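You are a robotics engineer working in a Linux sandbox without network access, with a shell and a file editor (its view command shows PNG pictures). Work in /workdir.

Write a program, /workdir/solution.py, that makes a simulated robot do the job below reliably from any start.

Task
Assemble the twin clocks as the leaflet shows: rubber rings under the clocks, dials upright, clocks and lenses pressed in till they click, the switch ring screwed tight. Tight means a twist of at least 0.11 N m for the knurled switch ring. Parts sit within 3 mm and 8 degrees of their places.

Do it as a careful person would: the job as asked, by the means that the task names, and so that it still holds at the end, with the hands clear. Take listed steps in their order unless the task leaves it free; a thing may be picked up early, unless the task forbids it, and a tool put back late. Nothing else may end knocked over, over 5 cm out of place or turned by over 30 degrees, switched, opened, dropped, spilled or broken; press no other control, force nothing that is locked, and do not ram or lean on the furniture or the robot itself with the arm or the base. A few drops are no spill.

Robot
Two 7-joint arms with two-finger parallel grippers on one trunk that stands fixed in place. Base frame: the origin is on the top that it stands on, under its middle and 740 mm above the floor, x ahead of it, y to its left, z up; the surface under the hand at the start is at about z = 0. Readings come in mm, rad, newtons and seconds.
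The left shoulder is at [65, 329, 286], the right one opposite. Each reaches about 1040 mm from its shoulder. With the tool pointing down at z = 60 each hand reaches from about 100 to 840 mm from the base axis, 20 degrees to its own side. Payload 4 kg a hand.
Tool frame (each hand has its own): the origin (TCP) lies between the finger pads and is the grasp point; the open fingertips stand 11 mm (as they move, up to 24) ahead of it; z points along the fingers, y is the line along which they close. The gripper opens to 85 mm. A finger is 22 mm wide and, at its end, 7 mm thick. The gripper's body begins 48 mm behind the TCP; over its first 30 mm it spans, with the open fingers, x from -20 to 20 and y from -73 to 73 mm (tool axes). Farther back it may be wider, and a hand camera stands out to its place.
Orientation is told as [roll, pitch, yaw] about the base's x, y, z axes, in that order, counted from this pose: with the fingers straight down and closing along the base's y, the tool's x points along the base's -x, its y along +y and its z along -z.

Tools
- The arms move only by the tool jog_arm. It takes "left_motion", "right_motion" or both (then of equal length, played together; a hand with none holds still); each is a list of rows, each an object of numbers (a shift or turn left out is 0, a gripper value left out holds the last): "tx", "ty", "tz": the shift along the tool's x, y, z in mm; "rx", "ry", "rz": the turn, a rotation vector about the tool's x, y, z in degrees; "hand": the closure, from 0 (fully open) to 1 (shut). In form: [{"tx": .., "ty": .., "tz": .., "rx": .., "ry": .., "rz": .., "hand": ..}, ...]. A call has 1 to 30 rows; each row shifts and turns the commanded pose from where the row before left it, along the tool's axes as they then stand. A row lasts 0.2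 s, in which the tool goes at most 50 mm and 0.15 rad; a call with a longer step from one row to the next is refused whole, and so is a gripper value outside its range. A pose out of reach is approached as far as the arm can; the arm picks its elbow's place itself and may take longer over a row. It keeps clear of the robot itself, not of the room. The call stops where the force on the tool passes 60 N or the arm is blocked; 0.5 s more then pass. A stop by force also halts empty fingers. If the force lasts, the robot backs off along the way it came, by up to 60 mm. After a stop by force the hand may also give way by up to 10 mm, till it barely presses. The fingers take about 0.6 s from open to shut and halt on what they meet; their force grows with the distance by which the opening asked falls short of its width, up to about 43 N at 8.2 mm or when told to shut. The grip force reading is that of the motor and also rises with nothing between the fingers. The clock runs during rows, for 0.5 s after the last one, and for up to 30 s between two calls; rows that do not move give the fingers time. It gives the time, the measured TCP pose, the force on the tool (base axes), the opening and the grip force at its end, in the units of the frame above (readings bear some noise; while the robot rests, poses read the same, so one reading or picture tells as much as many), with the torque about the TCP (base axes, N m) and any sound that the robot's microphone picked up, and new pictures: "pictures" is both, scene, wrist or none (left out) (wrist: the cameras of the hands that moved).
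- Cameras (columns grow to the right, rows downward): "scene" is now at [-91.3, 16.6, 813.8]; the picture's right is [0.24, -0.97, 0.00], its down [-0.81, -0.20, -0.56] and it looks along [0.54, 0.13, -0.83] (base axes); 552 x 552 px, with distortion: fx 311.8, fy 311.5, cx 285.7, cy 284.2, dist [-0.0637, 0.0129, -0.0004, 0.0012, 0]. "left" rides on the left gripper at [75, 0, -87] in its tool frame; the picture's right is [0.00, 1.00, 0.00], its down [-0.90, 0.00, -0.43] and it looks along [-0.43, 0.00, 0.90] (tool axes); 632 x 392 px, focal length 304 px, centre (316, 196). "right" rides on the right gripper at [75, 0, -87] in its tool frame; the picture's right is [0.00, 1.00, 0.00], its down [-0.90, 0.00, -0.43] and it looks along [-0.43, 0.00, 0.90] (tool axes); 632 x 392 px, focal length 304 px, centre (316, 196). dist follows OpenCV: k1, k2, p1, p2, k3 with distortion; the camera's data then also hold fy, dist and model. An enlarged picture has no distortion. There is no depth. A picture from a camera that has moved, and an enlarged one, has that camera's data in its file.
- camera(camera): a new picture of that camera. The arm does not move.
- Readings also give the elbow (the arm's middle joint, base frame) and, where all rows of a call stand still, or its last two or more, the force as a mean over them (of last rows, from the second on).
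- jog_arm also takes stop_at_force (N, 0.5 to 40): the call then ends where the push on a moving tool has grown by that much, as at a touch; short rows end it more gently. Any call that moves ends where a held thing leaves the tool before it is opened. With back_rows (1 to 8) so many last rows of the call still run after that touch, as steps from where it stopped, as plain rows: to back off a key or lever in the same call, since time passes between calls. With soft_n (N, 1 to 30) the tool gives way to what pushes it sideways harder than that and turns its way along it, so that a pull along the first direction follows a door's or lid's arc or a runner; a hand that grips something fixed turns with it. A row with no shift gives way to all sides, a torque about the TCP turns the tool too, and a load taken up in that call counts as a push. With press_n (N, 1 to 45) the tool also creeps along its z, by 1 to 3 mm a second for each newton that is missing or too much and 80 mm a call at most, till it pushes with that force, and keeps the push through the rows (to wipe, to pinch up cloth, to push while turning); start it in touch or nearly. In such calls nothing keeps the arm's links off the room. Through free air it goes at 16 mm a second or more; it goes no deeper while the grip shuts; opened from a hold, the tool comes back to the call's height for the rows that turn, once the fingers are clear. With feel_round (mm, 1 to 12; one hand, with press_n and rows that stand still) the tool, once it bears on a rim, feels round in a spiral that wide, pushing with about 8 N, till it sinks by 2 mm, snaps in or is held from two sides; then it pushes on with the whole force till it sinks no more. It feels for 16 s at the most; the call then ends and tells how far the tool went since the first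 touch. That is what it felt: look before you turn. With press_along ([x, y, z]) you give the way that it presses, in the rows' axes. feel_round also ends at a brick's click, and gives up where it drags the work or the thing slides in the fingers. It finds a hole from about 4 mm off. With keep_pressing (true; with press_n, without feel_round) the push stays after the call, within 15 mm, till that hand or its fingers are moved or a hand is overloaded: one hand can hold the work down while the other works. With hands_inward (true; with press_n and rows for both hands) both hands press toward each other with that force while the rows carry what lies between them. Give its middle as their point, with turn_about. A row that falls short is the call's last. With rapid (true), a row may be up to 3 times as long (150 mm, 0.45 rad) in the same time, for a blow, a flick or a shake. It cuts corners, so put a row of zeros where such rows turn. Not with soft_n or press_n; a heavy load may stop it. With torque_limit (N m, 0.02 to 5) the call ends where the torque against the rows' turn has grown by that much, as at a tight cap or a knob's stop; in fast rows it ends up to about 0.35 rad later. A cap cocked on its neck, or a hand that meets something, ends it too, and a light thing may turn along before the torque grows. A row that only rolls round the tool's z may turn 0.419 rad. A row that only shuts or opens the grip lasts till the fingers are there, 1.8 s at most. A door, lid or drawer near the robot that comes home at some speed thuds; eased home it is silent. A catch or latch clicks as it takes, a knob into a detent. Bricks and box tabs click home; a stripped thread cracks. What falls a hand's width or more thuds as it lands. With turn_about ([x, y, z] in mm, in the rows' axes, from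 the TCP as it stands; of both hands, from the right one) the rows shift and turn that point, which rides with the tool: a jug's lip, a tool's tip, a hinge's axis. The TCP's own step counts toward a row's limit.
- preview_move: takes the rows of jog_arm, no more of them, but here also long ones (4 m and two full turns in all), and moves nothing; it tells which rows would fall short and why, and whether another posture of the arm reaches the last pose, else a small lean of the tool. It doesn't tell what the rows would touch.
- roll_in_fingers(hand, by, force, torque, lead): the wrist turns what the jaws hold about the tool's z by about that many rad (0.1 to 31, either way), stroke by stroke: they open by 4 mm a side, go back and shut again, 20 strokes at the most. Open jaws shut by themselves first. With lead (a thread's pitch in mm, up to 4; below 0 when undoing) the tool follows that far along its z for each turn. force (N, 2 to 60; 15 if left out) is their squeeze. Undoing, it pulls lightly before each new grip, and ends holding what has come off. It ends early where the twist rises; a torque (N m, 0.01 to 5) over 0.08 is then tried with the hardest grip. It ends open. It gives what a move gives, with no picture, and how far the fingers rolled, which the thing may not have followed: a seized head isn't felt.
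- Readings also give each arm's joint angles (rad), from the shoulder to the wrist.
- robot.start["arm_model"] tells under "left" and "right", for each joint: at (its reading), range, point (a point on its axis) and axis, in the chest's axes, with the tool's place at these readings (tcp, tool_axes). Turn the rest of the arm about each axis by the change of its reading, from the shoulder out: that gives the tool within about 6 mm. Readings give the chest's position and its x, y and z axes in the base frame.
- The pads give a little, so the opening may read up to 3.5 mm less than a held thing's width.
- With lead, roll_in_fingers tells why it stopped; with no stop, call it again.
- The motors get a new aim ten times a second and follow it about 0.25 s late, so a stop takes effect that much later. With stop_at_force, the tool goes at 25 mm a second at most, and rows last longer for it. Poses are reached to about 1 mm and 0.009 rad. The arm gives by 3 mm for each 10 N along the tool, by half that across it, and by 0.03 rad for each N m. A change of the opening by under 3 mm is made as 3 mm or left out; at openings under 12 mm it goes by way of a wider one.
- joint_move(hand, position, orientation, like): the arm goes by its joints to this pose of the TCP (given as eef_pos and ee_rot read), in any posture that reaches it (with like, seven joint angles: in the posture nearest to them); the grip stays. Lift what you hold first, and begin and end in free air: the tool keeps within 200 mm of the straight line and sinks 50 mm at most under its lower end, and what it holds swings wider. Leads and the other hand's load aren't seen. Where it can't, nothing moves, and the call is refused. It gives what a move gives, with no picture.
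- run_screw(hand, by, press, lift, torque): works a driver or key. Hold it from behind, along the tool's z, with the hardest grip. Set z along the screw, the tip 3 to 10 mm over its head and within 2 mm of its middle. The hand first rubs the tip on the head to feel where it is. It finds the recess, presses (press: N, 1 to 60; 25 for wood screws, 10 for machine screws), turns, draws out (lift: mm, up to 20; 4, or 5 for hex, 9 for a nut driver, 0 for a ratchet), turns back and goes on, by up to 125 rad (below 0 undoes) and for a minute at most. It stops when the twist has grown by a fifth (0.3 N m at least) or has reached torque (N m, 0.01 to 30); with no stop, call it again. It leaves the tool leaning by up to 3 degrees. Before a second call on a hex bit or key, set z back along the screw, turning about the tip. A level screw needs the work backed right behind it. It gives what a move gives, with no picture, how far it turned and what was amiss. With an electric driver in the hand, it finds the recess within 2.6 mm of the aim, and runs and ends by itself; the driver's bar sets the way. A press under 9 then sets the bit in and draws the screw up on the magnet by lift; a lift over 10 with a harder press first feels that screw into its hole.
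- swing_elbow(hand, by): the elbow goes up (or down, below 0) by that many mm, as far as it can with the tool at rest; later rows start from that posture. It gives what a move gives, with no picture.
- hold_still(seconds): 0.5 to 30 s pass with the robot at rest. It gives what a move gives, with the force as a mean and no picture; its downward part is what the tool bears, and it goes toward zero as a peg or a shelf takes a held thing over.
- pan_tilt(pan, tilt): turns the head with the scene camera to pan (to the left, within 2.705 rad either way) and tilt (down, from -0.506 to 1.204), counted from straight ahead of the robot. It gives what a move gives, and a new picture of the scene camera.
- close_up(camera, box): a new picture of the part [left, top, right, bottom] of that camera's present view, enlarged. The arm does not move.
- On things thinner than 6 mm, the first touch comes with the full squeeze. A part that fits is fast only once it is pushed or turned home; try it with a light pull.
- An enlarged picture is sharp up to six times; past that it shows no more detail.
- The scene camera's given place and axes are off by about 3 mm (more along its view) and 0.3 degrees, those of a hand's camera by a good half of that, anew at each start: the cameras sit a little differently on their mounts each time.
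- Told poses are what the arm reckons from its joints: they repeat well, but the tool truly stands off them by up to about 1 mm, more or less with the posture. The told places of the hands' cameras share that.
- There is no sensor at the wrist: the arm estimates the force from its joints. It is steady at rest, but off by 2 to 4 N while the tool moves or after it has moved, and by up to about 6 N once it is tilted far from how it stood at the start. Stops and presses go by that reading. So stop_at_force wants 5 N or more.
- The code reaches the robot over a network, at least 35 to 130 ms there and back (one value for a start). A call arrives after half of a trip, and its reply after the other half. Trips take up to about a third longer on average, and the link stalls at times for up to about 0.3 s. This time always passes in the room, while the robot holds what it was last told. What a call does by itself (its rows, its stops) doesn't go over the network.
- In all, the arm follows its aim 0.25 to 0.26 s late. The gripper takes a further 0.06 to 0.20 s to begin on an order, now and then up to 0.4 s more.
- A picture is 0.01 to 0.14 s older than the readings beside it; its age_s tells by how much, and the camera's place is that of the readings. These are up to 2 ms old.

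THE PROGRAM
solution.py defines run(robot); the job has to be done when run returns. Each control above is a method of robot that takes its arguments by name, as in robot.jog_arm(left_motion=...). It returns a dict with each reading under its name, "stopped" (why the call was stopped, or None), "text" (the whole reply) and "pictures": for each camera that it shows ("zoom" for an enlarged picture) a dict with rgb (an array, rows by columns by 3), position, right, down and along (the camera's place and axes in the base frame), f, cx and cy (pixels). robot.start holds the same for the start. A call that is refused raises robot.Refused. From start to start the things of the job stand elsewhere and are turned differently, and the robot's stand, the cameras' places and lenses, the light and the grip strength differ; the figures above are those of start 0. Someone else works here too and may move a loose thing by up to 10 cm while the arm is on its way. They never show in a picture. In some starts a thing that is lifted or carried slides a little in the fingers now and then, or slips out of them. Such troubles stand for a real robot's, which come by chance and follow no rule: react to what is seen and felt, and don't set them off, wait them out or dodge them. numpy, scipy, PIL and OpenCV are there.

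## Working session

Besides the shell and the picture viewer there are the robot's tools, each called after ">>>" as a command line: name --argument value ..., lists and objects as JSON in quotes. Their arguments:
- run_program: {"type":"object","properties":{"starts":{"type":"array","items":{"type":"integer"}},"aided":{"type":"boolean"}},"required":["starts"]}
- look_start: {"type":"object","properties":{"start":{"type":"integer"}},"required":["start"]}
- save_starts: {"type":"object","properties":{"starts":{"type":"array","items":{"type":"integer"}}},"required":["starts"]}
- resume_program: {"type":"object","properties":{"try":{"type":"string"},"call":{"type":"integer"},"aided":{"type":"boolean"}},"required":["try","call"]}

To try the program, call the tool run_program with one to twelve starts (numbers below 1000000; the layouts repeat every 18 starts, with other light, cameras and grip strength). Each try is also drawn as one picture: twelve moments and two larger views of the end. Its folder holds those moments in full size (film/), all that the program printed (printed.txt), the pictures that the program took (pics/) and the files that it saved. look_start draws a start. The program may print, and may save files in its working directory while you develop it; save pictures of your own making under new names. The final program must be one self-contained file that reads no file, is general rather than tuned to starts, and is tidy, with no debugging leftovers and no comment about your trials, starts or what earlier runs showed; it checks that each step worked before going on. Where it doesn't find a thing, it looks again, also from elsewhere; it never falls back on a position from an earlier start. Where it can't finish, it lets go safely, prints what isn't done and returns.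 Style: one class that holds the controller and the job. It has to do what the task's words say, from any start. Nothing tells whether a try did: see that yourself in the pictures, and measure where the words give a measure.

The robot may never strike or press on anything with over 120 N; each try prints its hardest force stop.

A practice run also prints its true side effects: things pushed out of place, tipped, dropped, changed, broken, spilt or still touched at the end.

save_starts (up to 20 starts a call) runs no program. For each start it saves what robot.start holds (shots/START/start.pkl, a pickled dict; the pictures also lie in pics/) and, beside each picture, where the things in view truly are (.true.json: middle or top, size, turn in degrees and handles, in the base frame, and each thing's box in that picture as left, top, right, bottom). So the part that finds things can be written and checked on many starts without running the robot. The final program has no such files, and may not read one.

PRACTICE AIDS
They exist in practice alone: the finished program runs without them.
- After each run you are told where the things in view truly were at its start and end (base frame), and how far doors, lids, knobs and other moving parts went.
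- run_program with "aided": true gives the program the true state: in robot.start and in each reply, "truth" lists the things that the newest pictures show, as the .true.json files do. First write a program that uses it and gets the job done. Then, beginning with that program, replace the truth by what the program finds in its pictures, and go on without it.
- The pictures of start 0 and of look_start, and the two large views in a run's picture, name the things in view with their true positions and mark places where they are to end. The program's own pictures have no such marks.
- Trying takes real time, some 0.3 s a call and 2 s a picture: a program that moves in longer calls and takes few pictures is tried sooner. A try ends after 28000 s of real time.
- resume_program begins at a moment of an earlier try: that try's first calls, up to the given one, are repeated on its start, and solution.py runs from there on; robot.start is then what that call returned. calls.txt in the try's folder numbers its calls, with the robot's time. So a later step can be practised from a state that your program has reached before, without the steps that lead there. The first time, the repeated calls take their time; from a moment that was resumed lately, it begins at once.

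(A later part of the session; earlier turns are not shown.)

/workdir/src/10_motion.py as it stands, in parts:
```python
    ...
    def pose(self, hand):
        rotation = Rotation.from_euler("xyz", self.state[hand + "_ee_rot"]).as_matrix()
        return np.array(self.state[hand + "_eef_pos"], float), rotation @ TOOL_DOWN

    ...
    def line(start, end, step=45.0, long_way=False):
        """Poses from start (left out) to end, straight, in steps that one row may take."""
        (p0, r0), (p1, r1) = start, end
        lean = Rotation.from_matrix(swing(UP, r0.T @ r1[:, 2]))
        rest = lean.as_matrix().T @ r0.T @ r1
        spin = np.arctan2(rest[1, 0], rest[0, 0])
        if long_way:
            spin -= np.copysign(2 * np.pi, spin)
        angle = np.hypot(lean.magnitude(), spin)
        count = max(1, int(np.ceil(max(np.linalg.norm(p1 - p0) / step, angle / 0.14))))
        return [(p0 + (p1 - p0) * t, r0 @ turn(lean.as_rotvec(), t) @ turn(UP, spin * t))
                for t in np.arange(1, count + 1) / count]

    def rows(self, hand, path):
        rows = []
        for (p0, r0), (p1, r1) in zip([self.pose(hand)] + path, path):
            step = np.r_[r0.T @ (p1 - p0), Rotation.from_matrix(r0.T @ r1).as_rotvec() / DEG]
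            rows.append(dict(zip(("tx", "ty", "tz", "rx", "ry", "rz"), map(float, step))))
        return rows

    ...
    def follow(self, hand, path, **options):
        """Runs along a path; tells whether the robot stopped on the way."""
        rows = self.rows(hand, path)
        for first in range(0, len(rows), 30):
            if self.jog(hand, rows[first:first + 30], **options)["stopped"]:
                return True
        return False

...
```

View /workdir/v/a.png

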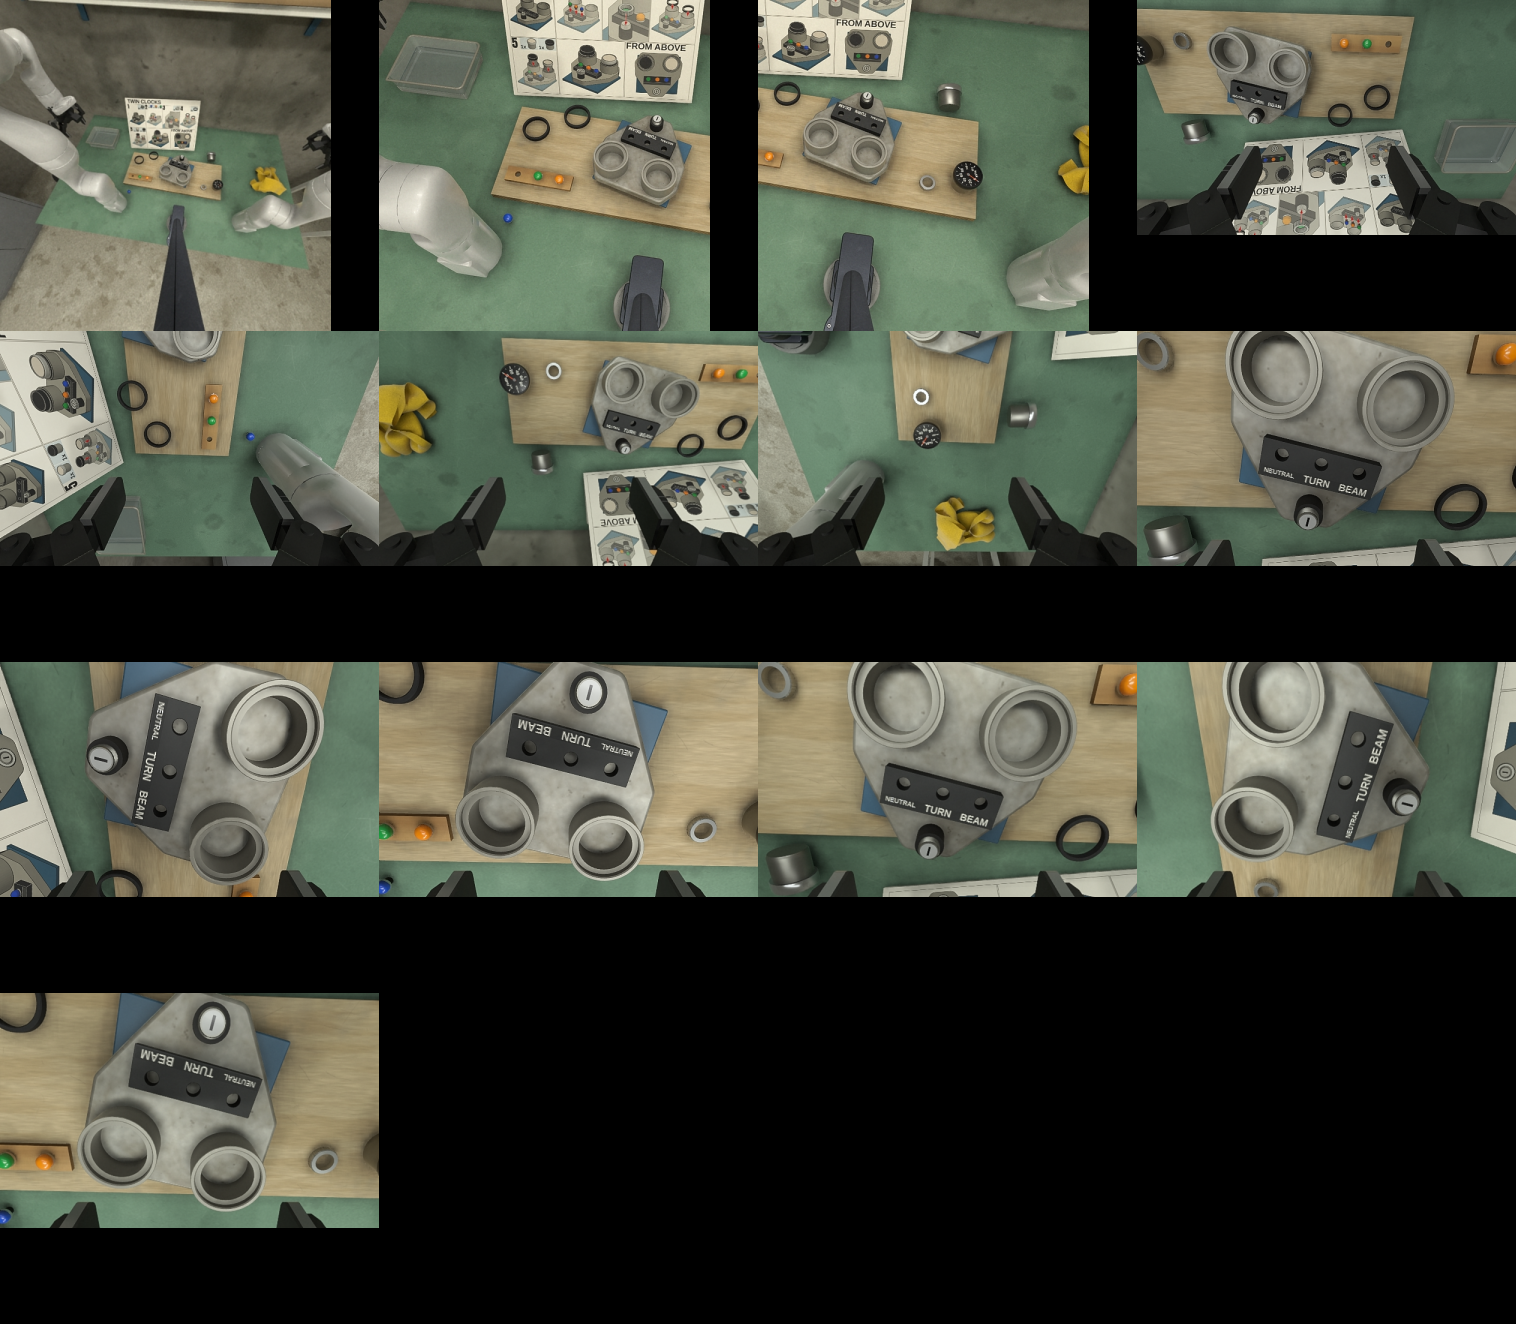

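View /workdir/v/b.png

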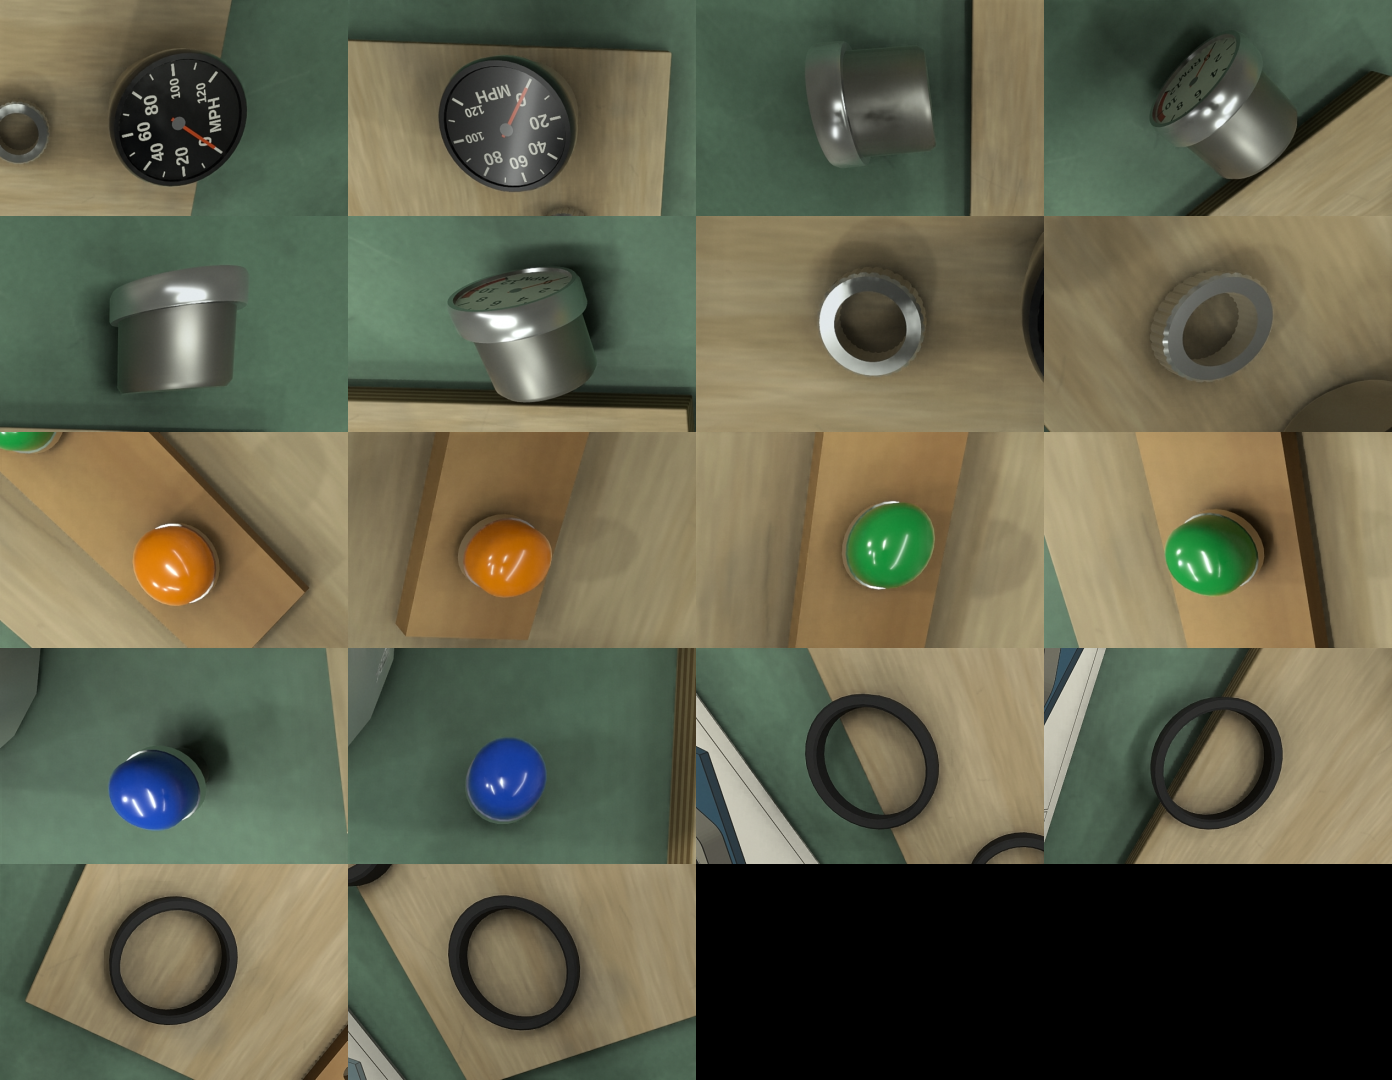

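>>> run_program --starts '[0,1,2,7,8,9,11,12,13,15,17,10]' --aided true

```text
start 0: the program ran to its end; ended at 82 s after 94 calls; force stops 0; side effects: none; picture: runs/015_start0/film.png
truly, at the start (base frame, mm): clock housing middle [319.0, 150.0, 59.0], turned -90.0 degrees; rubber mounting ring middle [411.0, 402.0, 24.0], turned 107.0 degrees; rubber mounting ring middle [361.0, 293.0, 24.0], turned -90.0 degrees; green lamp lens middle [261.0, 340.0, 30.0], turned -90.0 degrees; orange lamp lens middle [326.0, 361.0, 30.0], turned 124.0 degrees; blue lamp lens middle [149.0, 379.0, 12.0], turned -105.0 degrees; black speedometer middle [345.0, -94.0, 42.0], turned -141.0 degrees; white rev counter middle [366.0, 5.0, 42.0], turned -115.0 degrees; knurled switch ring middle [266.0, -30.0, 23.0], turned -90.0 degrees; clocks leaflet middle [580.0, 183.0, 133.0], turned -88.0 degrees; clock parts board middle [321.0, 150.0, 13.0], turned -90.0 degrees; water tub middle [516.0, 650.0, 28.0], turned -90.0 degrees
truly, at the end (base frame, mm): clock housing middle [319.0, 150.0, 59.0], turned -90.0 degrees; rubber mounting ring middle [411.0, 402.0, 24.0], turned 107.0 degrees; rubber mounting ring middle [361.0, 293.0, 24.0], turned -90.0 degrees; green lamp lens middle [261.0, 340.0, 30.0], turned -90.0 degrees; orange lamp lens middle [326.0, 361.0, 30.0], turned 124.0 degrees; blue lamp lens middle [149.0, 379.0, 12.0], turned -105.0 degrees; black speedometer middle [345.0, -94.0, 42.0], turned -141.0 degrees; white rev counter middle [366.0, 5.0, 42.0], turned -115.0 degrees; knurled switch ring middle [266.0, -30.0, 23.0], turned -90.0 degrees; water tub middle [516.0, 650.0, 28.0], turned -90.0 degrees; yellow duster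 middle [359.0, -393.0, 22.0], its own corners [[418.0, -370.0, 5.0], [465.0, -434.0, 17.0], [309.0, -335.0, 43.0], [354.0, -303.0, 1.0]], 20% lying open; clock parts board middle [321.0, 150.0, 13.0], turned -90.0 degrees; clocks leaflet middle [580.0, 183.0, 133.0], turned -88.0 degrees
8 things

start 1: the program ran to its end; ended at 86 s after 89 calls; force stops 0; side effects: none; picture: runs/015_start1/film.png
truly, at the start (base frame, mm): clock housing middle [319.0, 50.0, 59.0], turned -90.0 degrees; rubber mounting ring middle [317.0, 300.0, 24.0], turned -7.0 degrees; rubber mounting ring middle [405.0, 210.0, 24.0], turned 53.0 degrees; green lamp lens middle [261.0, 240.0, 30.0], turned -90.0 degrees; orange lamp lens middle [330.0, 212.0, 30.0], turned 90.0 degrees; blue lamp lens middle [175.0, 286.0, 12.0], turned -112.0 degrees; black speedometer middle [371.0, -194.0, 42.0], turned 28.0 degrees; white rev counter middle [366.0, -95.0, 42.0], turned -115.0 degrees; knurled switch ring middle [266.0, -130.0, 23.0], turned -90.0 degrees; clock parts board middle [321.0, 50.0, 13.0], turned -90.0 degrees; clocks leaflet middle [592.0, 95.0, 133.0], turned -91.0 degrees
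truly, at the end (base frame, mm): clock housing middle [319.0, 50.0, 59.0], turned -90.0 degrees; rubber mounting ring middle [317.0, 300.0, 24.0], turned -7.0 degrees; rubber mounting ring middle [405.0, 210.0, 24.0], turned 53.0 degrees; green lamp lens middle [261.0, 240.0, 30.0], turned -90.0 degrees; orange lamp lens middle [330.0, 212.0, 30.0], turned 90.0 degrees; blue lamp lens middle [175.0, 286.0, 12.0], turned -112.0 degrees; black speedometer middle [371.0, -194.0, 42.0], turned 28.0 degrees; white rev counter middle [366.0, -95.0, 42.0], turned -115.0 degrees; knurled switch ring middle [266.0, -130.0, 23.0], turned -90.0 degrees; clock parts board middle [321.0, 50.0, 13.0], turned -90.0 degrees; yellow duster middle [359.0, -493.0, 22.0], its own corners [[418.0, -470.0, 5.0], [465.0, -534.0, 17.0], [309.0, -435.0, 43.0], [354.0, -403.0, 1.0]], 20% lying open; clocks leaflet middle [592.0, 95.0, 133.0], turned -91.0 degrees; water tub middle [516.0, 550.0, 28.0], turned -90.0 degrees
8 things

start 2: the program crashed; ended at 69 s after 75 calls; force stops 0; side effects: none; picture: runs/015_start2/film.png
truly, at the start (base frame, mm): clock housing middle [319.0, 50.0, 59.0], turned -90.0 degrees; rubber mounting ring middle [361.0, 285.0, 24.0], turned -90.0 degrees; rubber mounting ring middle [361.0, 193.0, 24.0], turned -90.0 degrees; green lamp lens middle [195.0, 220.0, 9.0], turned 99.0 degrees; orange lamp lens middle [193.0, 191.0, 9.0], turned -89.0 degrees; blue lamp lens middle [261.0, 285.0, 30.0], turned -90.0 degrees; black speedometer middle [410.0, -200.0, 42.0], turned 141.0 degrees; white rev counter middle [415.0, -94.0, 42.0], turned 116.0 degrees; knurled switch ring middle [266.0, -130.0, 23.0], turned -90.0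 degrees; clocks leaflet middle [598.0, 56.0, 133.0], turned -95.0 degrees; clock parts board middle [321.0, 50.0, 13.0], turned -90.0 degrees; water tub middle [516.0, 550.0, 28.0], turned -90.0 degrees
truly, at the end (base frame, mm): clock housing middle [319.0, 50.0, 59.0], turned -90.0 degrees; rubber mounting ring middle [361.0, 285.0, 24.0], turned -90.0 degrees; rubber mounting ring middle [361.0, 193.0, 24.0], turned -90.0 degrees; green lamp lens middle [195.0, 220.0, 9.0], turned 99.0 degrees; orange lamp lens middle [193.0, 191.0, 9.0], turned -89.0 degrees; blue lamp lens middle [261.0, 285.0, 30.0], turned -90.0 degrees; white rev counter middle [415.0, -94.0, 42.0], turned 116.0 degrees; knurled switch ring middle [266.0, -130.0, 23.0], turned -90.0 degrees; clock parts board middle [321.0, 50.0, 13.0], turned -90.0 degrees; water tub middle [516.0, 550.0, 28.0], turned -90.0 degrees
8 things
Traceback (most recent call last):
  File "solution.py", line 454, in run
    ClockAssembler(robot).collect()
    ~~~~~~~~~~~~~~~~~~~~~~~~~~~~~^^
  File "solution.py", line 446, in collect
    v=self.look_at(h,c,rad,200,vs)
  File "solution.py", line 393, in look_at
    if self.travel(hand, *pose, insist=count % 5 == 4):
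       ~~~~~~~~~~~^^^^^^^^^^^^^^^^^^^^^^^^^^^^^^^^^^^^
  File "solution.py", line 281, in travel
    if self.follow(hand, path):
       ~~~~~~~~~~~^^^^^^^^^^^^
  File "solution.py", line 136, in follow
    if self.jog(hand, rows[first:first + 30], **options)["stopped"]:
       ~~~~~~~~^^^^^^^^^^^^^^^^^^^^^^^^^^^^^^^^^^^^^^^^^
  File "solution.py", line 96, in jog
    self.state = self.robot.jog_arm(**{hand + "_motion": rows}, **options)
                 ~~~~~~~~~~~~~~~~~~^^^^^^^^^^^^^^^^^^^^^^^^^^^^^^^^^^^^^^^
Refused: row 1 steps farther than a row can; nothing moved

start 7: the program ran to its end; ended at 85 s after 92 calls; force stops 0; side effects: none; picture: runs/015_start7/film.png
truly, at the start (base frame, mm): clock housing middle [319.0, 100.0, 59.0], turned -90.0 degrees; rubber mounting ring middle [425.0, 341.0, 24.0], turned 117.0 degrees; rubber mounting ring middle [361.0, 243.0, 24.0], turned -90.0 degrees; green lamp lens middle [309.0, 344.0, 30.0], turned -165.0 degrees; orange lamp lens middle [296.0, 303.0, 30.0], turned 44.0 degrees; blue lamp lens middle [199.0, 301.0, 12.0], turned -140.0 degrees; black speedometer middle [309.0, -148.0, 42.0], turned 80.0 degrees; white rev counter middle [464.0, -44.0, 30.0], turned 160.0 degrees; knurled switch ring middle [266.0, -80.0, 23.0], turned -90.0 degrees; clocks leaflet middle [586.0, 104.0, 133.0], turned -89.0 degrees; clock parts board middle [321.0, 100.0, 13.0], turned -90.0 degrees
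truly, at the end (base frame, mm): clock housing middle [319.0, 100.0, 59.0], turned -90.0 degrees; rubber mounting ring middle [425.0, 341.0, 24.0], turned 117.0 degrees; rubber mounting ring middle [361.0, 243.0, 24.0], turned -90.0 degrees; green lamp lens middle [309.0, 344.0, 30.0], turned -165.0 degrees; orange lamp lens middle [296.0, 303.0, 30.0], turned 44.0 degrees; blue lamp lens middle [199.0, 301.0, 12.0], turned -140.0 degrees; black speedometer middle [309.0, -148.0, 42.0], turned 80.0 degrees; white rev counter middle [464.0, -44.0, 30.0], turned 160.0 degrees; knurled switch ring middle [266.0, -80.0, 23.0], turned -90.0 degrees; water tub middle [516.0, 600.0, 28.0], turned -90.0 degrees; yellow duster middle [359.0, -443.0, 22.0], its own corners [[418.0, -420.0, 5.0], [465.0, -484.0, 17.0], [309.0, -385.0, 43.0], [354.0, -353.0, 1.0]], 20% lying open; clock parts board middle [321.0, 100.0, 13.0], turned -90.0 degrees; clocks leaflet middle [586.0, 104.0, 133.0], turned -89.0 degrees
8 things
no view white rev counter 3
no view white rev counter 4

start 8: the program ran to its end; ended at 83 s after 92 calls; force stops 0; side effects: none; picture: runs/015_start8/film.png
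truly, at the start (base frame, mm): clock housing middle [267.0, 62.0, 59.0], turned -85.0 degrees; rubber mounting ring middle [255.0, 310.0, 24.0], turned -40.0 degrees; rubber mounting ring middle [370.0, 245.0, 21.0], turned 9.0 degrees; green lamp lens middle [261.0, 226.0, 30.0], turned 154.0 degrees; orange lamp lens middle [135.0, 194.0, 12.0], turned -130.0 degrees; blue lamp lens middle [149.0, 258.0, 30.0], turned -58.0 degrees; black speedometer middle [306.0, -187.0, 42.0], turned 23.0 degrees; white rev counter middle [326.0, -79.0, 42.0], turned -110.0 degrees; knurled switch ring middle [229.0, -122.0, 23.0], turned -85.0 degrees; clocks leaflet middle [537.0, 73.0, 133.0], turned -85.0 degrees; clock parts board middle [269.0, 62.0, 13.0], turned -85.0 degrees
truly, at the end (base frame, mm): clock housing middle [267.0, 62.0, 59.0], turned -85.0 degrees; rubber mounting ring middle [255.0, 310.0, 24.0], turned -40.0 degrees; rubber mounting ring middle [370.0, 245.0, 21.0], turned 9.0 degrees; green lamp lens middle [261.0, 226.0, 30.0], turned 154.0 degrees; orange lamp lens middle [135.0, 194.0, 12.0], turned -130.0 degrees; blue lamp lens middle [149.0, 258.0, 30.0], turned -58.0 degrees; black speedometer middle [306.0, -187.0, 42.0], turned 23.0 degrees; white rev counter middle [326.0, -79.0, 42.0], turned -110.0 degrees; knurled switch ring middle [229.0, -122.0, 23.0], turned -85.0 degrees; clock parts board middle [269.0, 62.0, 13.0], turned -85.0 degrees; yellow duster middle [309.0, -443.0, 22.0], its own corners [[368.0, -420.0, 5.0], [415.0, -484.0, 17.0], [259.0, -385.0, 43.0], [304.0, -353.0, 1.0]], 20% lying open; water tub middle [466.0, 600.0, 28.0], turned -90.0 degrees; clocks leaflet middle [537.0, 73.0, 133.0], turned -85.0 degrees
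8 things

start 9: the program ran to its end; ended at 86 s after 92 calls; force stops 0; side effects: none; picture: runs/015_start9/film.png
truly, at the start (base frame, mm): clock housing middle [269.0, 150.0, 59.0], turned -90.0 degrees; rubber mounting ring middle [311.0, 385.0, 24.0], turned -90.0 degrees; rubber mounting ring middle [311.0, 293.0, 24.0], turned -90.0 degrees; green lamp lens middle [185.0, 342.0, 30.0], turned -169.0 degrees; orange lamp lens middle [211.0, 295.0, 30.0], turned -90.0 degrees; blue lamp lens middle [211.0, 385.0, 30.0], turned -90.0 degrees; black speedometer middle [316.0, -75.0, 42.0], turned -70.0 degrees; white rev counter middle [409.0, 10.0, 31.0], turned -180.0 degrees; knurled switch ring middle [216.0, -30.0, 23.0], turned -90.0 degrees; water tub middle [466.0, 650.0, 28.0], turned -90.0 degrees; clocks leaflet middle [549.0, 163.0, 133.0], turned -96.0 degrees; clock parts board middle [271.0, 150.0, 13.0], turned -90.0 degrees
truly, at the end (base frame, mm): clock housing middle [269.0, 150.0, 59.0], turned -90.0 degrees; rubber mounting ring middle [311.0, 385.0, 24.0], turned -90.0 degrees; rubber mounting ring middle [311.0, 293.0, 24.0], turned -90.0 degrees; green lamp lens middle [185.0, 342.0, 30.0], turned -169.0 degrees; orange lamp lens middle [211.0, 295.0, 30.0], turned -90.0 degrees; blue lamp lens middle [211.0, 385.0, 30.0], turned -90.0 degrees; black speedometer middle [316.0, -75.0, 42.0], turned -70.0 degrees; white rev counter middle [409.0, 10.0, 31.0], turned -180.0 degrees; knurled switch ring middle [216.0, -30.0, 23.0], turned -90.0 degrees; clock parts board middle [271.0, 150.0, 13.0], turned -90.0 degrees; water tub middle [466.0, 650.0, 28.0], turned -90.0 degrees; clocks leaflet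 middle [549.0, 163.0, 133.0], turned -96.0 degrees
8 things
no view white rev counter 3
no view white rev counter 4

start 11: the program ran to its end; ended at 87 s after 95 calls; force stops 0; side effects: none; picture: runs/015_start11/film.png
truly, at the start (base frame, mm): clock housing middle [319.0, 150.0, 59.0], turned -90.0 degrees; rubber mounting ring middle [361.0, 385.0, 24.0], turned -90.0 degrees; rubber mounting ring middle [438.0, 362.0, 20.0], turned -172.0 degrees; green lamp lens middle [291.0, 356.0, 30.0], turned 75.0 degrees; orange lamp lens middle [298.0, 299.0, 30.0], turned -62.0 degrees; blue lamp lens middle [149.0, 353.0, 9.0], turned 99.0 degrees; black speedometer middle [379.0, -97.0, 42.0], turned -84.0 degrees; white rev counter middle [366.0, 5.0, 42.0], turned -115.0 degrees; knurled switch ring middle [266.0, -30.0, 23.0], turned -90.0 degrees; clocks leaflet middle [569.0, 42.0, 133.0], turned -88.0 degrees; clock parts board middle [321.0, 150.0, 13.0], turned -90.0 degrees; water tub middle [516.0, 650.0, 28.0], turned -90.0 degrees
truly, at the end (base frame, mm): clock housing middle [319.0, 150.0, 59.0], turned -90.0 degrees; rubber mounting ring middle [361.0, 385.0, 24.0], turned -90.0 degrees; rubber mounting ring middle [438.0, 362.0, 20.0], turned -172.0 degrees; green lamp lens middle [291.0, 356.0, 30.0], turned 75.0 degrees; orange lamp lens middle [298.0, 299.0, 30.0], turned -62.0 degrees; blue lamp lens middle [149.0, 353.0, 9.0], turned 99.0 degrees; black speedometer middle [379.0, -97.0, 42.0], turned -84.0 degrees; white rev counter middle [366.0, 5.0, 42.0], turned -115.0 degrees; knurled switch ring middle [266.0, -30.0, 23.0], turned -90.0 degrees; clock parts board middle [321.0, 150.0, 13.0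], turned -90.0 degrees; yellow duster middle [359.0, -393.0, 22.0], its own corners [[418.0, -370.0, 5.0], [465.0, -434.0, 17.0], [309.0, -335.0, 43.0], [354.0, -303.0, 1.0]], 20% lying open; water tub middle [516.0, 650.0, 28.0], turned -90.0 degrees; clocks leaflet middle [569.0, 42.0, 133.0], turned -88.0 degrees
8 things

start 12: the program crashed; ended at 59 s after 65 calls; force stops 0; side effects: none; picture: runs/015_start12/film.png
truly, at the start (base frame, mm): clock housing middle [269.0, 50.0, 59.0], turned -90.0 degrees; rubber mounting ring middle [311.0, 285.0, 24.0], turned -90.0 degrees; rubber mounting ring middle [357.0, 198.0, 24.0], turned -106.0 degrees; green lamp lens middle [253.0, 232.0, 30.0], turned -126.0 degrees; orange lamp lens middle [41.0, 271.0, 9.0], turned -124.0 degrees; blue lamp lens middle [131.0, 284.0, 12.0], turned 42.0 degrees; black speedometer middle [271.0, -198.0, 42.0], turned -69.0 degrees; white rev counter middle [316.0, -95.0, 42.0], turned -115.0 degrees; knurled switch ring middle [216.0, -130.0, 23.0], turned -90.0 degrees; clocks leaflet middle [546.0, 42.0, 133.0], turned -85.0 degrees; clock parts board middle [271.0, 50.0, 13.0], turned -90.0 degrees
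truly, at the end (base frame, mm): clock housing middle [269.0, 50.0, 59.0], turned -90.0 degrees; rubber mounting ring middle [311.0, 285.0, 24.0], turned -90.0 degrees; rubber mounting ring middle [357.0, 198.0, 24.0], turned -106.0 degrees; green lamp lens middle [253.0, 232.0, 30.0], turned -126.0 degrees; orange lamp lens middle [41.0, 271.0, 9.0], turned -124.0 degrees; blue lamp lens middle [131.0, 284.0, 12.0], turned 42.0 degrees; black speedometer middle [271.0, -198.0, 42.0], turned -69.0 degrees; white rev counter middle [316.0, -95.0, 42.0], turned -115.0 degrees; knurled switch ring middle [216.0, -130.0, 23.0], turned -90.0 degrees; clock parts board middle [271.0, 50.0, 13.0], turned -90.0 degrees; water tub middle [466.0, 550.0, 28.0], turned -90.0 degrees; clocks leaflet middle [546.0, 42.0, 133.0], turned -85.0 degrees
8 things
Traceback (most recent call last):
  File "solution.py", line 454, in run
    ClockAssembler(robot).collect()
    ~~~~~~~~~~~~~~~~~~~~~~~~~~~~~^^
  File "solution.py", line 446, in collect
    v=self.look_at(h,c,rad,200,vs)
  File "solution.py", line 393, in look_at
    if self.travel(hand, *pose, insist=count % 5 == 4):
       ~~~~~~~~~~~^^^^^^^^^^^^^^^^^^^^^^^^^^^^^^^^^^^^
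  File "solution.py", line 281, in travel
    if self.follow(hand, path):
       ~~~~~~~~~~~^^^^^^^^^^^^
  File "solution.py", line 136, in follow
    if self.jog(hand, rows[first:first + 30], **options)["stopped"]:
       ~~~~~~~~^^^^^^^^^^^^^^^^^^^^^^^^^^^^^^^^^^^^^^^^^
  File "solution.py", line 96, in jog
    self.state = self.robot.jog_arm(**{hand + "_motion": rows}, **options)
                 ~~~~~~~~~~~~~~~~~~^^^^^^^^^^^^^^^^^^^^^^^^^^^^^^^^^^^^^^^
Refused: row 7 steps farther than a row can; nothing moved

start 13: the program ran to its end; ended at 81 s after 92 calls; force stops 0; side effects: none; picture: runs/015_start13/film.png
truly, at the start (base frame, mm): clock housing middle [319.0, 50.0, 59.0], turned -90.0 degrees; rubber mounting ring middle [361.0, 285.0, 24.0], turned -90.0 degrees; rubber mounting ring middle [441.0, 259.0, 19.0], turned 97.0 degrees; green lamp lens middle [298.0, 252.0, 30.0], turned 151.0 degrees; orange lamp lens middle [215.0, 241.0, 30.0], turned 46.0 degrees; blue lamp lens middle [261.0, 285.0, 30.0], turned -90.0 degrees; black speedometer middle [312.0, -199.0, 42.0], turned -129.0 degrees; white rev counter middle [366.0, -95.0, 42.0], turned -115.0 degrees; knurled switch ring middle [266.0, -130.0, 23.0], turned -90.0 degrees; clocks leaflet middle [598.0, 73.0, 133.0], turned -91.0 degrees; clock parts board middle [321.0, 50.0, 13.0], turned -90.0 degrees; water tub middle [516.0, 550.0, 28.0], turned -90.0 degrees
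truly, at the end (base frame, mm): clock housing middle [319.0, 50.0, 59.0], turned -90.0 degrees; rubber mounting ring middle [361.0, 285.0, 24.0], turned -90.0 degrees; rubber mounting ring middle [441.0, 259.0, 19.0], turned 97.0 degrees; green lamp lens middle [298.0, 252.0, 30.0], turned 151.0 degrees; orange lamp lens middle [215.0, 241.0, 30.0], turned 46.0 degrees; blue lamp lens middle [261.0, 285.0, 30.0], turned -90.0 degrees; black speedometer middle [312.0, -199.0, 42.0], turned -129.0 degrees; white rev counter middle [366.0, -95.0, 42.0], turned -115.0 degrees; knurled switch ring middle [266.0, -130.0, 23.0], turned -90.0 degrees; yellow duster middle [359.0, -493.0, 22.0], its own corners [[418.0, -470.0, 5.0], [465.0, -534.0, 17.0], [309.0, -435.0, 43.0], [354.0, -403.0, 1.0]], 20% lying open; water tub middle [516.0, 550.0, 28.0], turned -90.0 degrees; clock parts board middle [321.0, 50.0, 13.0], turned -90.0 degrees; clocks leaflet middle [598.0, 73.0, 133.0], turned -91.0 degrees
8 things

start 15: the program ran to its end; ended at 85 s after 95 calls; force stops 0; side effects: none; picture: runs/015_start15/film.png
truly, at the start (base frame, mm): clock housing middle [319.0, 50.0, 59.0], turned -90.0 degrees; rubber mounting ring middle [341.0, 299.0, 24.0], turned 155.0 degrees; rubber mounting ring middle [386.0, 210.0, 24.0], turned -5.0 degrees; green lamp lens middle [301.0, 219.0, 30.0], turned 8.0 degrees; orange lamp lens middle [149.0, 230.0, 12.0], turned -140.0 degrees; blue lamp lens middle [261.0, 285.0, 30.0], turned -90.0 degrees; black speedometer middle [387.0, -201.0, 42.0], turned -178.0 degrees; white rev counter middle [463.0, -102.0, 26.0], turned -105.0 degrees; knurled switch ring middle [266.0, -130.0, 23.0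], turned -90.0 degrees; clocks leaflet middle [586.0, 142.0, 133.0], turned -91.0 degrees; clock parts board middle [321.0, 50.0, 13.0], turned -90.0 degrees
truly, at the end (base frame, mm): clock housing middle [319.0, 50.0, 59.0], turned -90.0 degrees; rubber mounting ring middle [341.0, 299.0, 24.0], turned 155.0 degrees; rubber mounting ring middle [386.0, 210.0, 24.0], turned -5.0 degrees; green lamp lens middle [301.0, 219.0, 30.0], turned 8.0 degrees; orange lamp lens middle [149.0, 230.0, 12.0], turned -140.0 degrees; blue lamp lens middle [261.0, 285.0, 30.0], turned -90.0 degrees; black speedometer middle [387.0, -201.0, 42.0], turned -178.0 degrees; white rev counter middle [463.0, -102.0, 26.0], turned -105.0 degrees; knurled switch ring middle [266.0, -130.0, 23.0], turned -90.0 degrees; yellow duster middle [359.0, -493.0, 22.0], its own corners [[418.0, -470.0, 5.0], [465.0, -534.0, 17.0], [309.0, -435.0, 43.0], [354.0, -403.0, 1.0]], 20% lying open; water tub middle [516.0, 550.0, 28.0], turned -90.0 degrees; clock parts board middle [321.0, 50.0, 13.0], turned -90.0 degrees; clocks leaflet middle [586.0, 142.0, 133.0], turned -91.0 degrees
8 things
no view white rev counter 3
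no view white rev counter 4

start 17: the program ran to its end; ended at 88 s after 92 calls; force stops 0; side effects: none; picture: runs/015_start17/film.png
truly, at the start (base frame, mm): clock housing middle [315.0, 134.0, 59.0], turned -87.0 degrees; rubber mounting ring middle [346.0, 371.0, 24.0], turned -87.0 degrees; rubber mounting ring middle [425.0, 293.0, 21.0], turned 24.0 degrees; green lamp lens middle [275.0, 323.0, 30.0], turned -140.0 degrees; orange lamp lens middle [291.0, 278.0, 30.0], turned -177.0 degrees; black speedometer middle [373.0, -88.0, 42.0], turned -67.0 degrees; white rev counter middle [369.0, -9.0, 42.0], turned -112.0 degrees; knurled switch ring middle [271.0, -48.0, 23.0], turned -87.0 degrees; clock parts board middle [317.0, 134.0, 13.0], turned -87.0 degrees; clocks leaflet middle [580.0, 194.0, 133.0], turned -89.0 degrees; yellow duster middle [359.0, -393.0, 22.0], its own corners [[418.0, -370.0, 5.0], [465.0, -434.0, 17.0], [309.0, -335.0, 43.0], [354.0, -303.0, 1.0]], 20% lying open
truly, at the end (base frame, mm): clock housing middle [315.0, 134.0, 59.0], turned -87.0 degrees; rubber mounting ring middle [346.0, 371.0, 24.0], turned -87.0 degrees; rubber mounting ring middle [425.0, 293.0, 21.0], turned 24.0 degrees; green lamp lens middle [275.0, 323.0, 30.0], turned -140.0 degrees; orange lamp lens middle [291.0, 278.0, 30.0], turned -177.0 degrees; blue lamp lens middle [164.0, 381.0, 12.0], turned -97.0 degrees; black speedometer middle [373.0, -88.0, 42.0], turned -67.0 degrees; white rev counter middle [369.0, -9.0, 42.0], turned -112.0 degrees; knurled switch ring middle [271.0, -48.0, 23.0], turned -87.0 degrees; yellow duster middle [359.0, -393.0, 22.0], its own corners [[418.0, -370.0, 5.0],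 [465.0, -434.0, 17.0], [309.0, -335.0, 43.0], [354.0, -303.0, 1.0]], 20% lying open; water tub middle [516.0, 650.0, 28.0], turned -90.0 degrees; clock parts board middle [317.0, 134.0, 13.0], turned -87.0 degrees; clocks leaflet middle [580.0, 194.0, 133.0], turned -89.0 degrees
8 things

start 10: the program ran to its end; ended at 82 s after 89 calls; force stops 0; side effects: none; picture: runs/015_start10/film.png
truly, at the start (base frame, mm): clock housing middle [269.0, 0.0, 59.0], turned -90.0 degrees; rubber mounting ring middle [335.0, 246.0, 24.0], turned -84.0 degrees; rubber mounting ring middle [370.0, 154.0, 24.0], turned -42.0 degrees; green lamp lens middle [211.0, 190.0, 30.0], turned -90.0 degrees; orange lamp lens middle [253.0, 185.0, 30.0], turned -151.0 degrees; blue lamp lens middle [139.0, 237.0, 12.0], turned 73.0 degrees; black speedometer middle [316.0, -225.0, 42.0], turned -70.0 degrees; white rev counter middle [316.0, -145.0, 42.0], turned -115.0 degrees; knurled switch ring middle [216.0, -180.0, 23.0], turned -90.0 degrees; clocks leaflet middle [531.0, 28.0, 133.0], turned -92.0 degrees; clock parts board middle [271.0, 0.0, 13.0], turned -90.0 degrees; yellow duster middle [309.0, -543.0, 22.0], its own corners [[368.0, -520.0, 5.0], [415.0, -584.0, 17.0], [259.0, -485.0, 43.0], [304.0, -453.0, 1.0]], 20% lying open; water tub middle [466.0, 500.0, 28.0], turned -90.0 degrees
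truly, at the end (base frame, mm): clock housing middle [269.0, 0.0, 59.0], turned -90.0 degrees; rubber mounting ring middle [335.0, 246.0, 24.0], turned -84.0 degrees; rubber mounting ring middle [370.0, 154.0, 24.0], turned -42.0 degrees; green lamp lens middle [211.0, 190.0, 30.0], turned -90.0 degrees; orange lamp lens middle [253.0, 185.0, 30.0], turned -151.0 degrees; blue lamp lens middle [139.0, 237.0, 12.0], turned 73.0 degrees; black speedometer middle [316.0, -225.0, 42.0], turned -70.0 degrees; white rev counter middle [316.0, -145.0, 42.0], turned -115.0 degrees; knurled switch ring middle [216.0, -180.0, 23.0], turned -90.0 degrees; yellow duster middle [309.0, -543.0, 22.0], its own corners [[368.0, -520.0, 5.0], [415.0, -584.0, 17.0], [259.0, -485.0, 43.0], [304.0, -453.0, 1.0]], 20% lying open; water tub middle [466.0, 500.0, 28.0], turned -90.0 degrees; clock parts board middle [271.0, 0.0, 13.0], turned -90.0 degrees; clocks leaflet middle [531.0, 28.0, 133.0], turned -92.0 degrees
8 things
```

```bash
cd /workdir && python3 - <<'EOF'
p='src/10_motion.py'; s=open(p).read()
s=s.replace('''        rows = self.rows(hand, path)
        for first''','''        rows = self.rows(hand, [pose for a, b in zip([self.pose(hand)] + path, path) for pose in self.line(a, b, 48)])
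        for first''')
s=s.replace("angle / 0.14))))","angle / 0.14) - 1e-6)))")
open(p,'w').write(s)
EOF
grep -n "count = max" src/10_motion.py; cat src/00_head.py src/10_motion.py src/20_camera.py dev/collect.py > solution.py; cat dev/m3.py | head -80
```

```text
27:        count = max(1, int(np.ceil(max(np.linalg.norm(p1 - p0) / step, angle / 0.14) - 1e-6)))
from m2 import *
keys=list(V); v=dict(V); v['rb']=26.5; v['ro']=35.3; v['rs']=9.3;v['xc']=70.5
for it,S in enumerate([10,8,6,4,3,3,2.5]):
    X,T=model(v); obs=[]
    for p in pics:
        q=cam(p,v); U=proj(q,X); D=proj(q,X+T*.1)-U; D/=np.linalg.norm(D,axis=1)[:,None]; N=np.stack([D[:,1],-D[:,0]],1)
        s=np.arange(-S,S+.01,.25); pts=U[:,None]+N[:,None]*s[None,:,None]
        g=lambda P_:map_coordinates(p['g'],[P_[...,1]-.5,P_[...,0]-.5],order=1,cval=np.nan)
        G=np.abs(g(pts+N[:,None]*.7)-g(pts-N[:,None]*.7))
        ok=~np.isnan(G).any(1); G=np.nan_to_num(G); k=G.argmax(1); ok&=(G.max(1)>5)&(k>0)&(k<len(s)-1)
        obs.append((ok,(U+N*s[k][:,None])[ok],N[ok]))
    def res(x):
        w=dict(zip(keys,x)); X,_=model(w)
        return np.concatenate([((proj(cam(p,w),X[ok])-E)*N).sum(1) for p,(ok,E,N) in zip(pics,obs)]+[[w['c0'],w['c1'],w['c2'],w['c3']*8,w['c4']*8,w['c5']*8]])
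    r=least_squares(res,[v[k] for k in keys],loss='cauchy',f_scale=max(.7,S/4)); v=dict(zip(keys,r.x))
    print(S,len(r.fun),np.median(np.abs(r.fun)))
print({k:round(float(x),2) for k,x in v.items()})
for p,(ok,E,N) in zip(pics,obs):
    X,_=model(v); e=((proj(cam(p,v),X[ok])-E)*N).sum(1); A=N[np.abs(e)<2]; sh=np.linalg.lstsq(A,e[np.abs(e)<2],rcond=None)[0]; print(ok.sum(),sh*230/p['f'],end=' | ')
draw(v,'../v/a.png',[0,1,2,6,7,8,9,10,11])
import pickle; pickle.dump(v,open('v004.pkl','wb'))
```

>>> run_program --starts '[2,12]' --aided true

```text
start 2: the program ran to its end; ended at 98 s after 98 calls; force stops 0; side effects: none; picture: runs/016_start2/film.png
truly, at the start (base frame, mm): clock housing middle [319.0, 50.0, 59.0], turned -90.0 degrees; rubber mounting ring middle [361.0, 285.0, 24.0], turned -90.0 degrees; rubber mounting ring middle [361.0, 193.0, 24.0], turned -90.0 degrees; green lamp lens middle [195.0, 220.0, 9.0], turned 99.0 degrees; orange lamp lens middle [193.0, 191.0, 9.0], turned -89.0 degrees; blue lamp lens middle [261.0, 285.0, 30.0], turned -90.0 degrees; black speedometer middle [410.0, -200.0, 42.0], turned 141.0 degrees; white rev counter middle [415.0, -94.0, 42.0], turned 116.0 degrees; knurled switch ring middle [266.0, -130.0, 23.0], turned -90.0 degrees; clocks leaflet middle [598.0, 56.0, 133.0], turned -95.0 degrees; clock parts board middle [321.0, 50.0, 13.0], turned -90.0 degrees; water tub middle [516.0, 550.0, 28.0], turned -90.0 degrees
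truly, at the end (base frame, mm): clock housing middle [319.0, 50.0, 59.0], turned -90.0 degrees; rubber mounting ring middle [361.0, 285.0, 24.0], turned -90.0 degrees; rubber mounting ring middle [361.0, 193.0, 24.0], turned -90.0 degrees; green lamp lens middle [195.0, 220.0, 9.0], turned 99.0 degrees; orange lamp lens middle [193.0, 191.0, 9.0], turned -89.0 degrees; blue lamp lens middle [261.0, 285.0, 30.0], turned -90.0 degrees; black speedometer middle [410.0, -200.0, 42.0], turned 141.0 degrees; white rev counter middle [415.0, -94.0, 42.0], turned 116.0 degrees; knurled switch ring middle [266.0, -130.0, 23.0], turned -90.0 degrees; yellow duster middle [359.0, -493.0, 22.0], its own corners [[418.0, -470.0, 5.0], [465.0, -534.0, 17.0], [309.0, -435.0, 43.0], [354.0, -403.0, 1.0]], 20% lying open; water tub middle [516.0, 550.0, 28.0], turned -90.0 degrees; clock parts board middle [321.0, 50.0, 13.0], turned -90.0 degrees; clocks leaflet middle [598.0, 56.0, 133.0], turned -95.0 degrees
8 things

start 12: the program ran to its end; ended at 78 s after 89 calls; force stops 0; side effects: none; picture: runs/016_start12/film.png
truly, at the start (base frame, mm): clock housing middle [269.0, 50.0, 59.0], turned -90.0 degrees; rubber mounting ring middle [311.0, 285.0, 24.0], turned -90.0 degrees; rubber mounting ring middle [357.0, 198.0, 24.0], turned -106.0 degrees; green lamp lens middle [253.0, 232.0, 30.0], turned -126.0 degrees; orange lamp lens middle [41.0, 271.0, 9.0], turned -124.0 degrees; blue lamp lens middle [131.0, 284.0, 12.0], turned 42.0 degrees; black speedometer middle [271.0, -198.0, 42.0], turned -69.0 degrees; white rev counter middle [316.0, -95.0, 42.0], turned -115.0 degrees; knurled switch ring middle [216.0, -130.0, 23.0], turned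 -90.0 degrees; clocks leaflet middle [546.0, 42.0, 133.0], turned -85.0 degrees; clock parts board middle [271.0, 50.0, 13.0], turned -90.0 degrees
truly, at the end (base frame, mm): clock housing middle [269.0, 50.0, 59.0], turned -90.0 degrees; rubber mounting ring middle [311.0, 285.0, 24.0], turned -90.0 degrees; rubber mounting ring middle [357.0, 198.0, 24.0], turned -106.0 degrees; green lamp lens middle [253.0, 232.0, 30.0], turned -126.0 degrees; orange lamp lens middle [41.0, 271.0, 9.0], turned -124.0 degrees; blue lamp lens middle [131.0, 284.0, 12.0], turned 42.0 degrees; black speedometer middle [271.0, -198.0, 42.0], turned -69.0 degrees; white rev counter middle [316.0, -95.0, 42.0], turned -115.0 degrees; knurled switch ring middle [216.0, -130.0, 23.0], turned -90.0 degrees; clocks leaflet middle [546.0, 42.0, 133.0], turned -85.0 degrees; clock parts board middle [271.0, 50.0, 13.0], turned -90.0 degrees; yellow duster middle [309.0, -493.0, 22.0], its own corners [[368.0, -470.0, 5.0], [415.0, -534.0, 17.0], [259.0, -435.0, 43.0], [304.0, -403.0, 1.0]], 20% lying open; water tub middle [466.0, 550.0, 28.0], turned -90.0 degrees
8 things
no view orange lamp lens 2
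```

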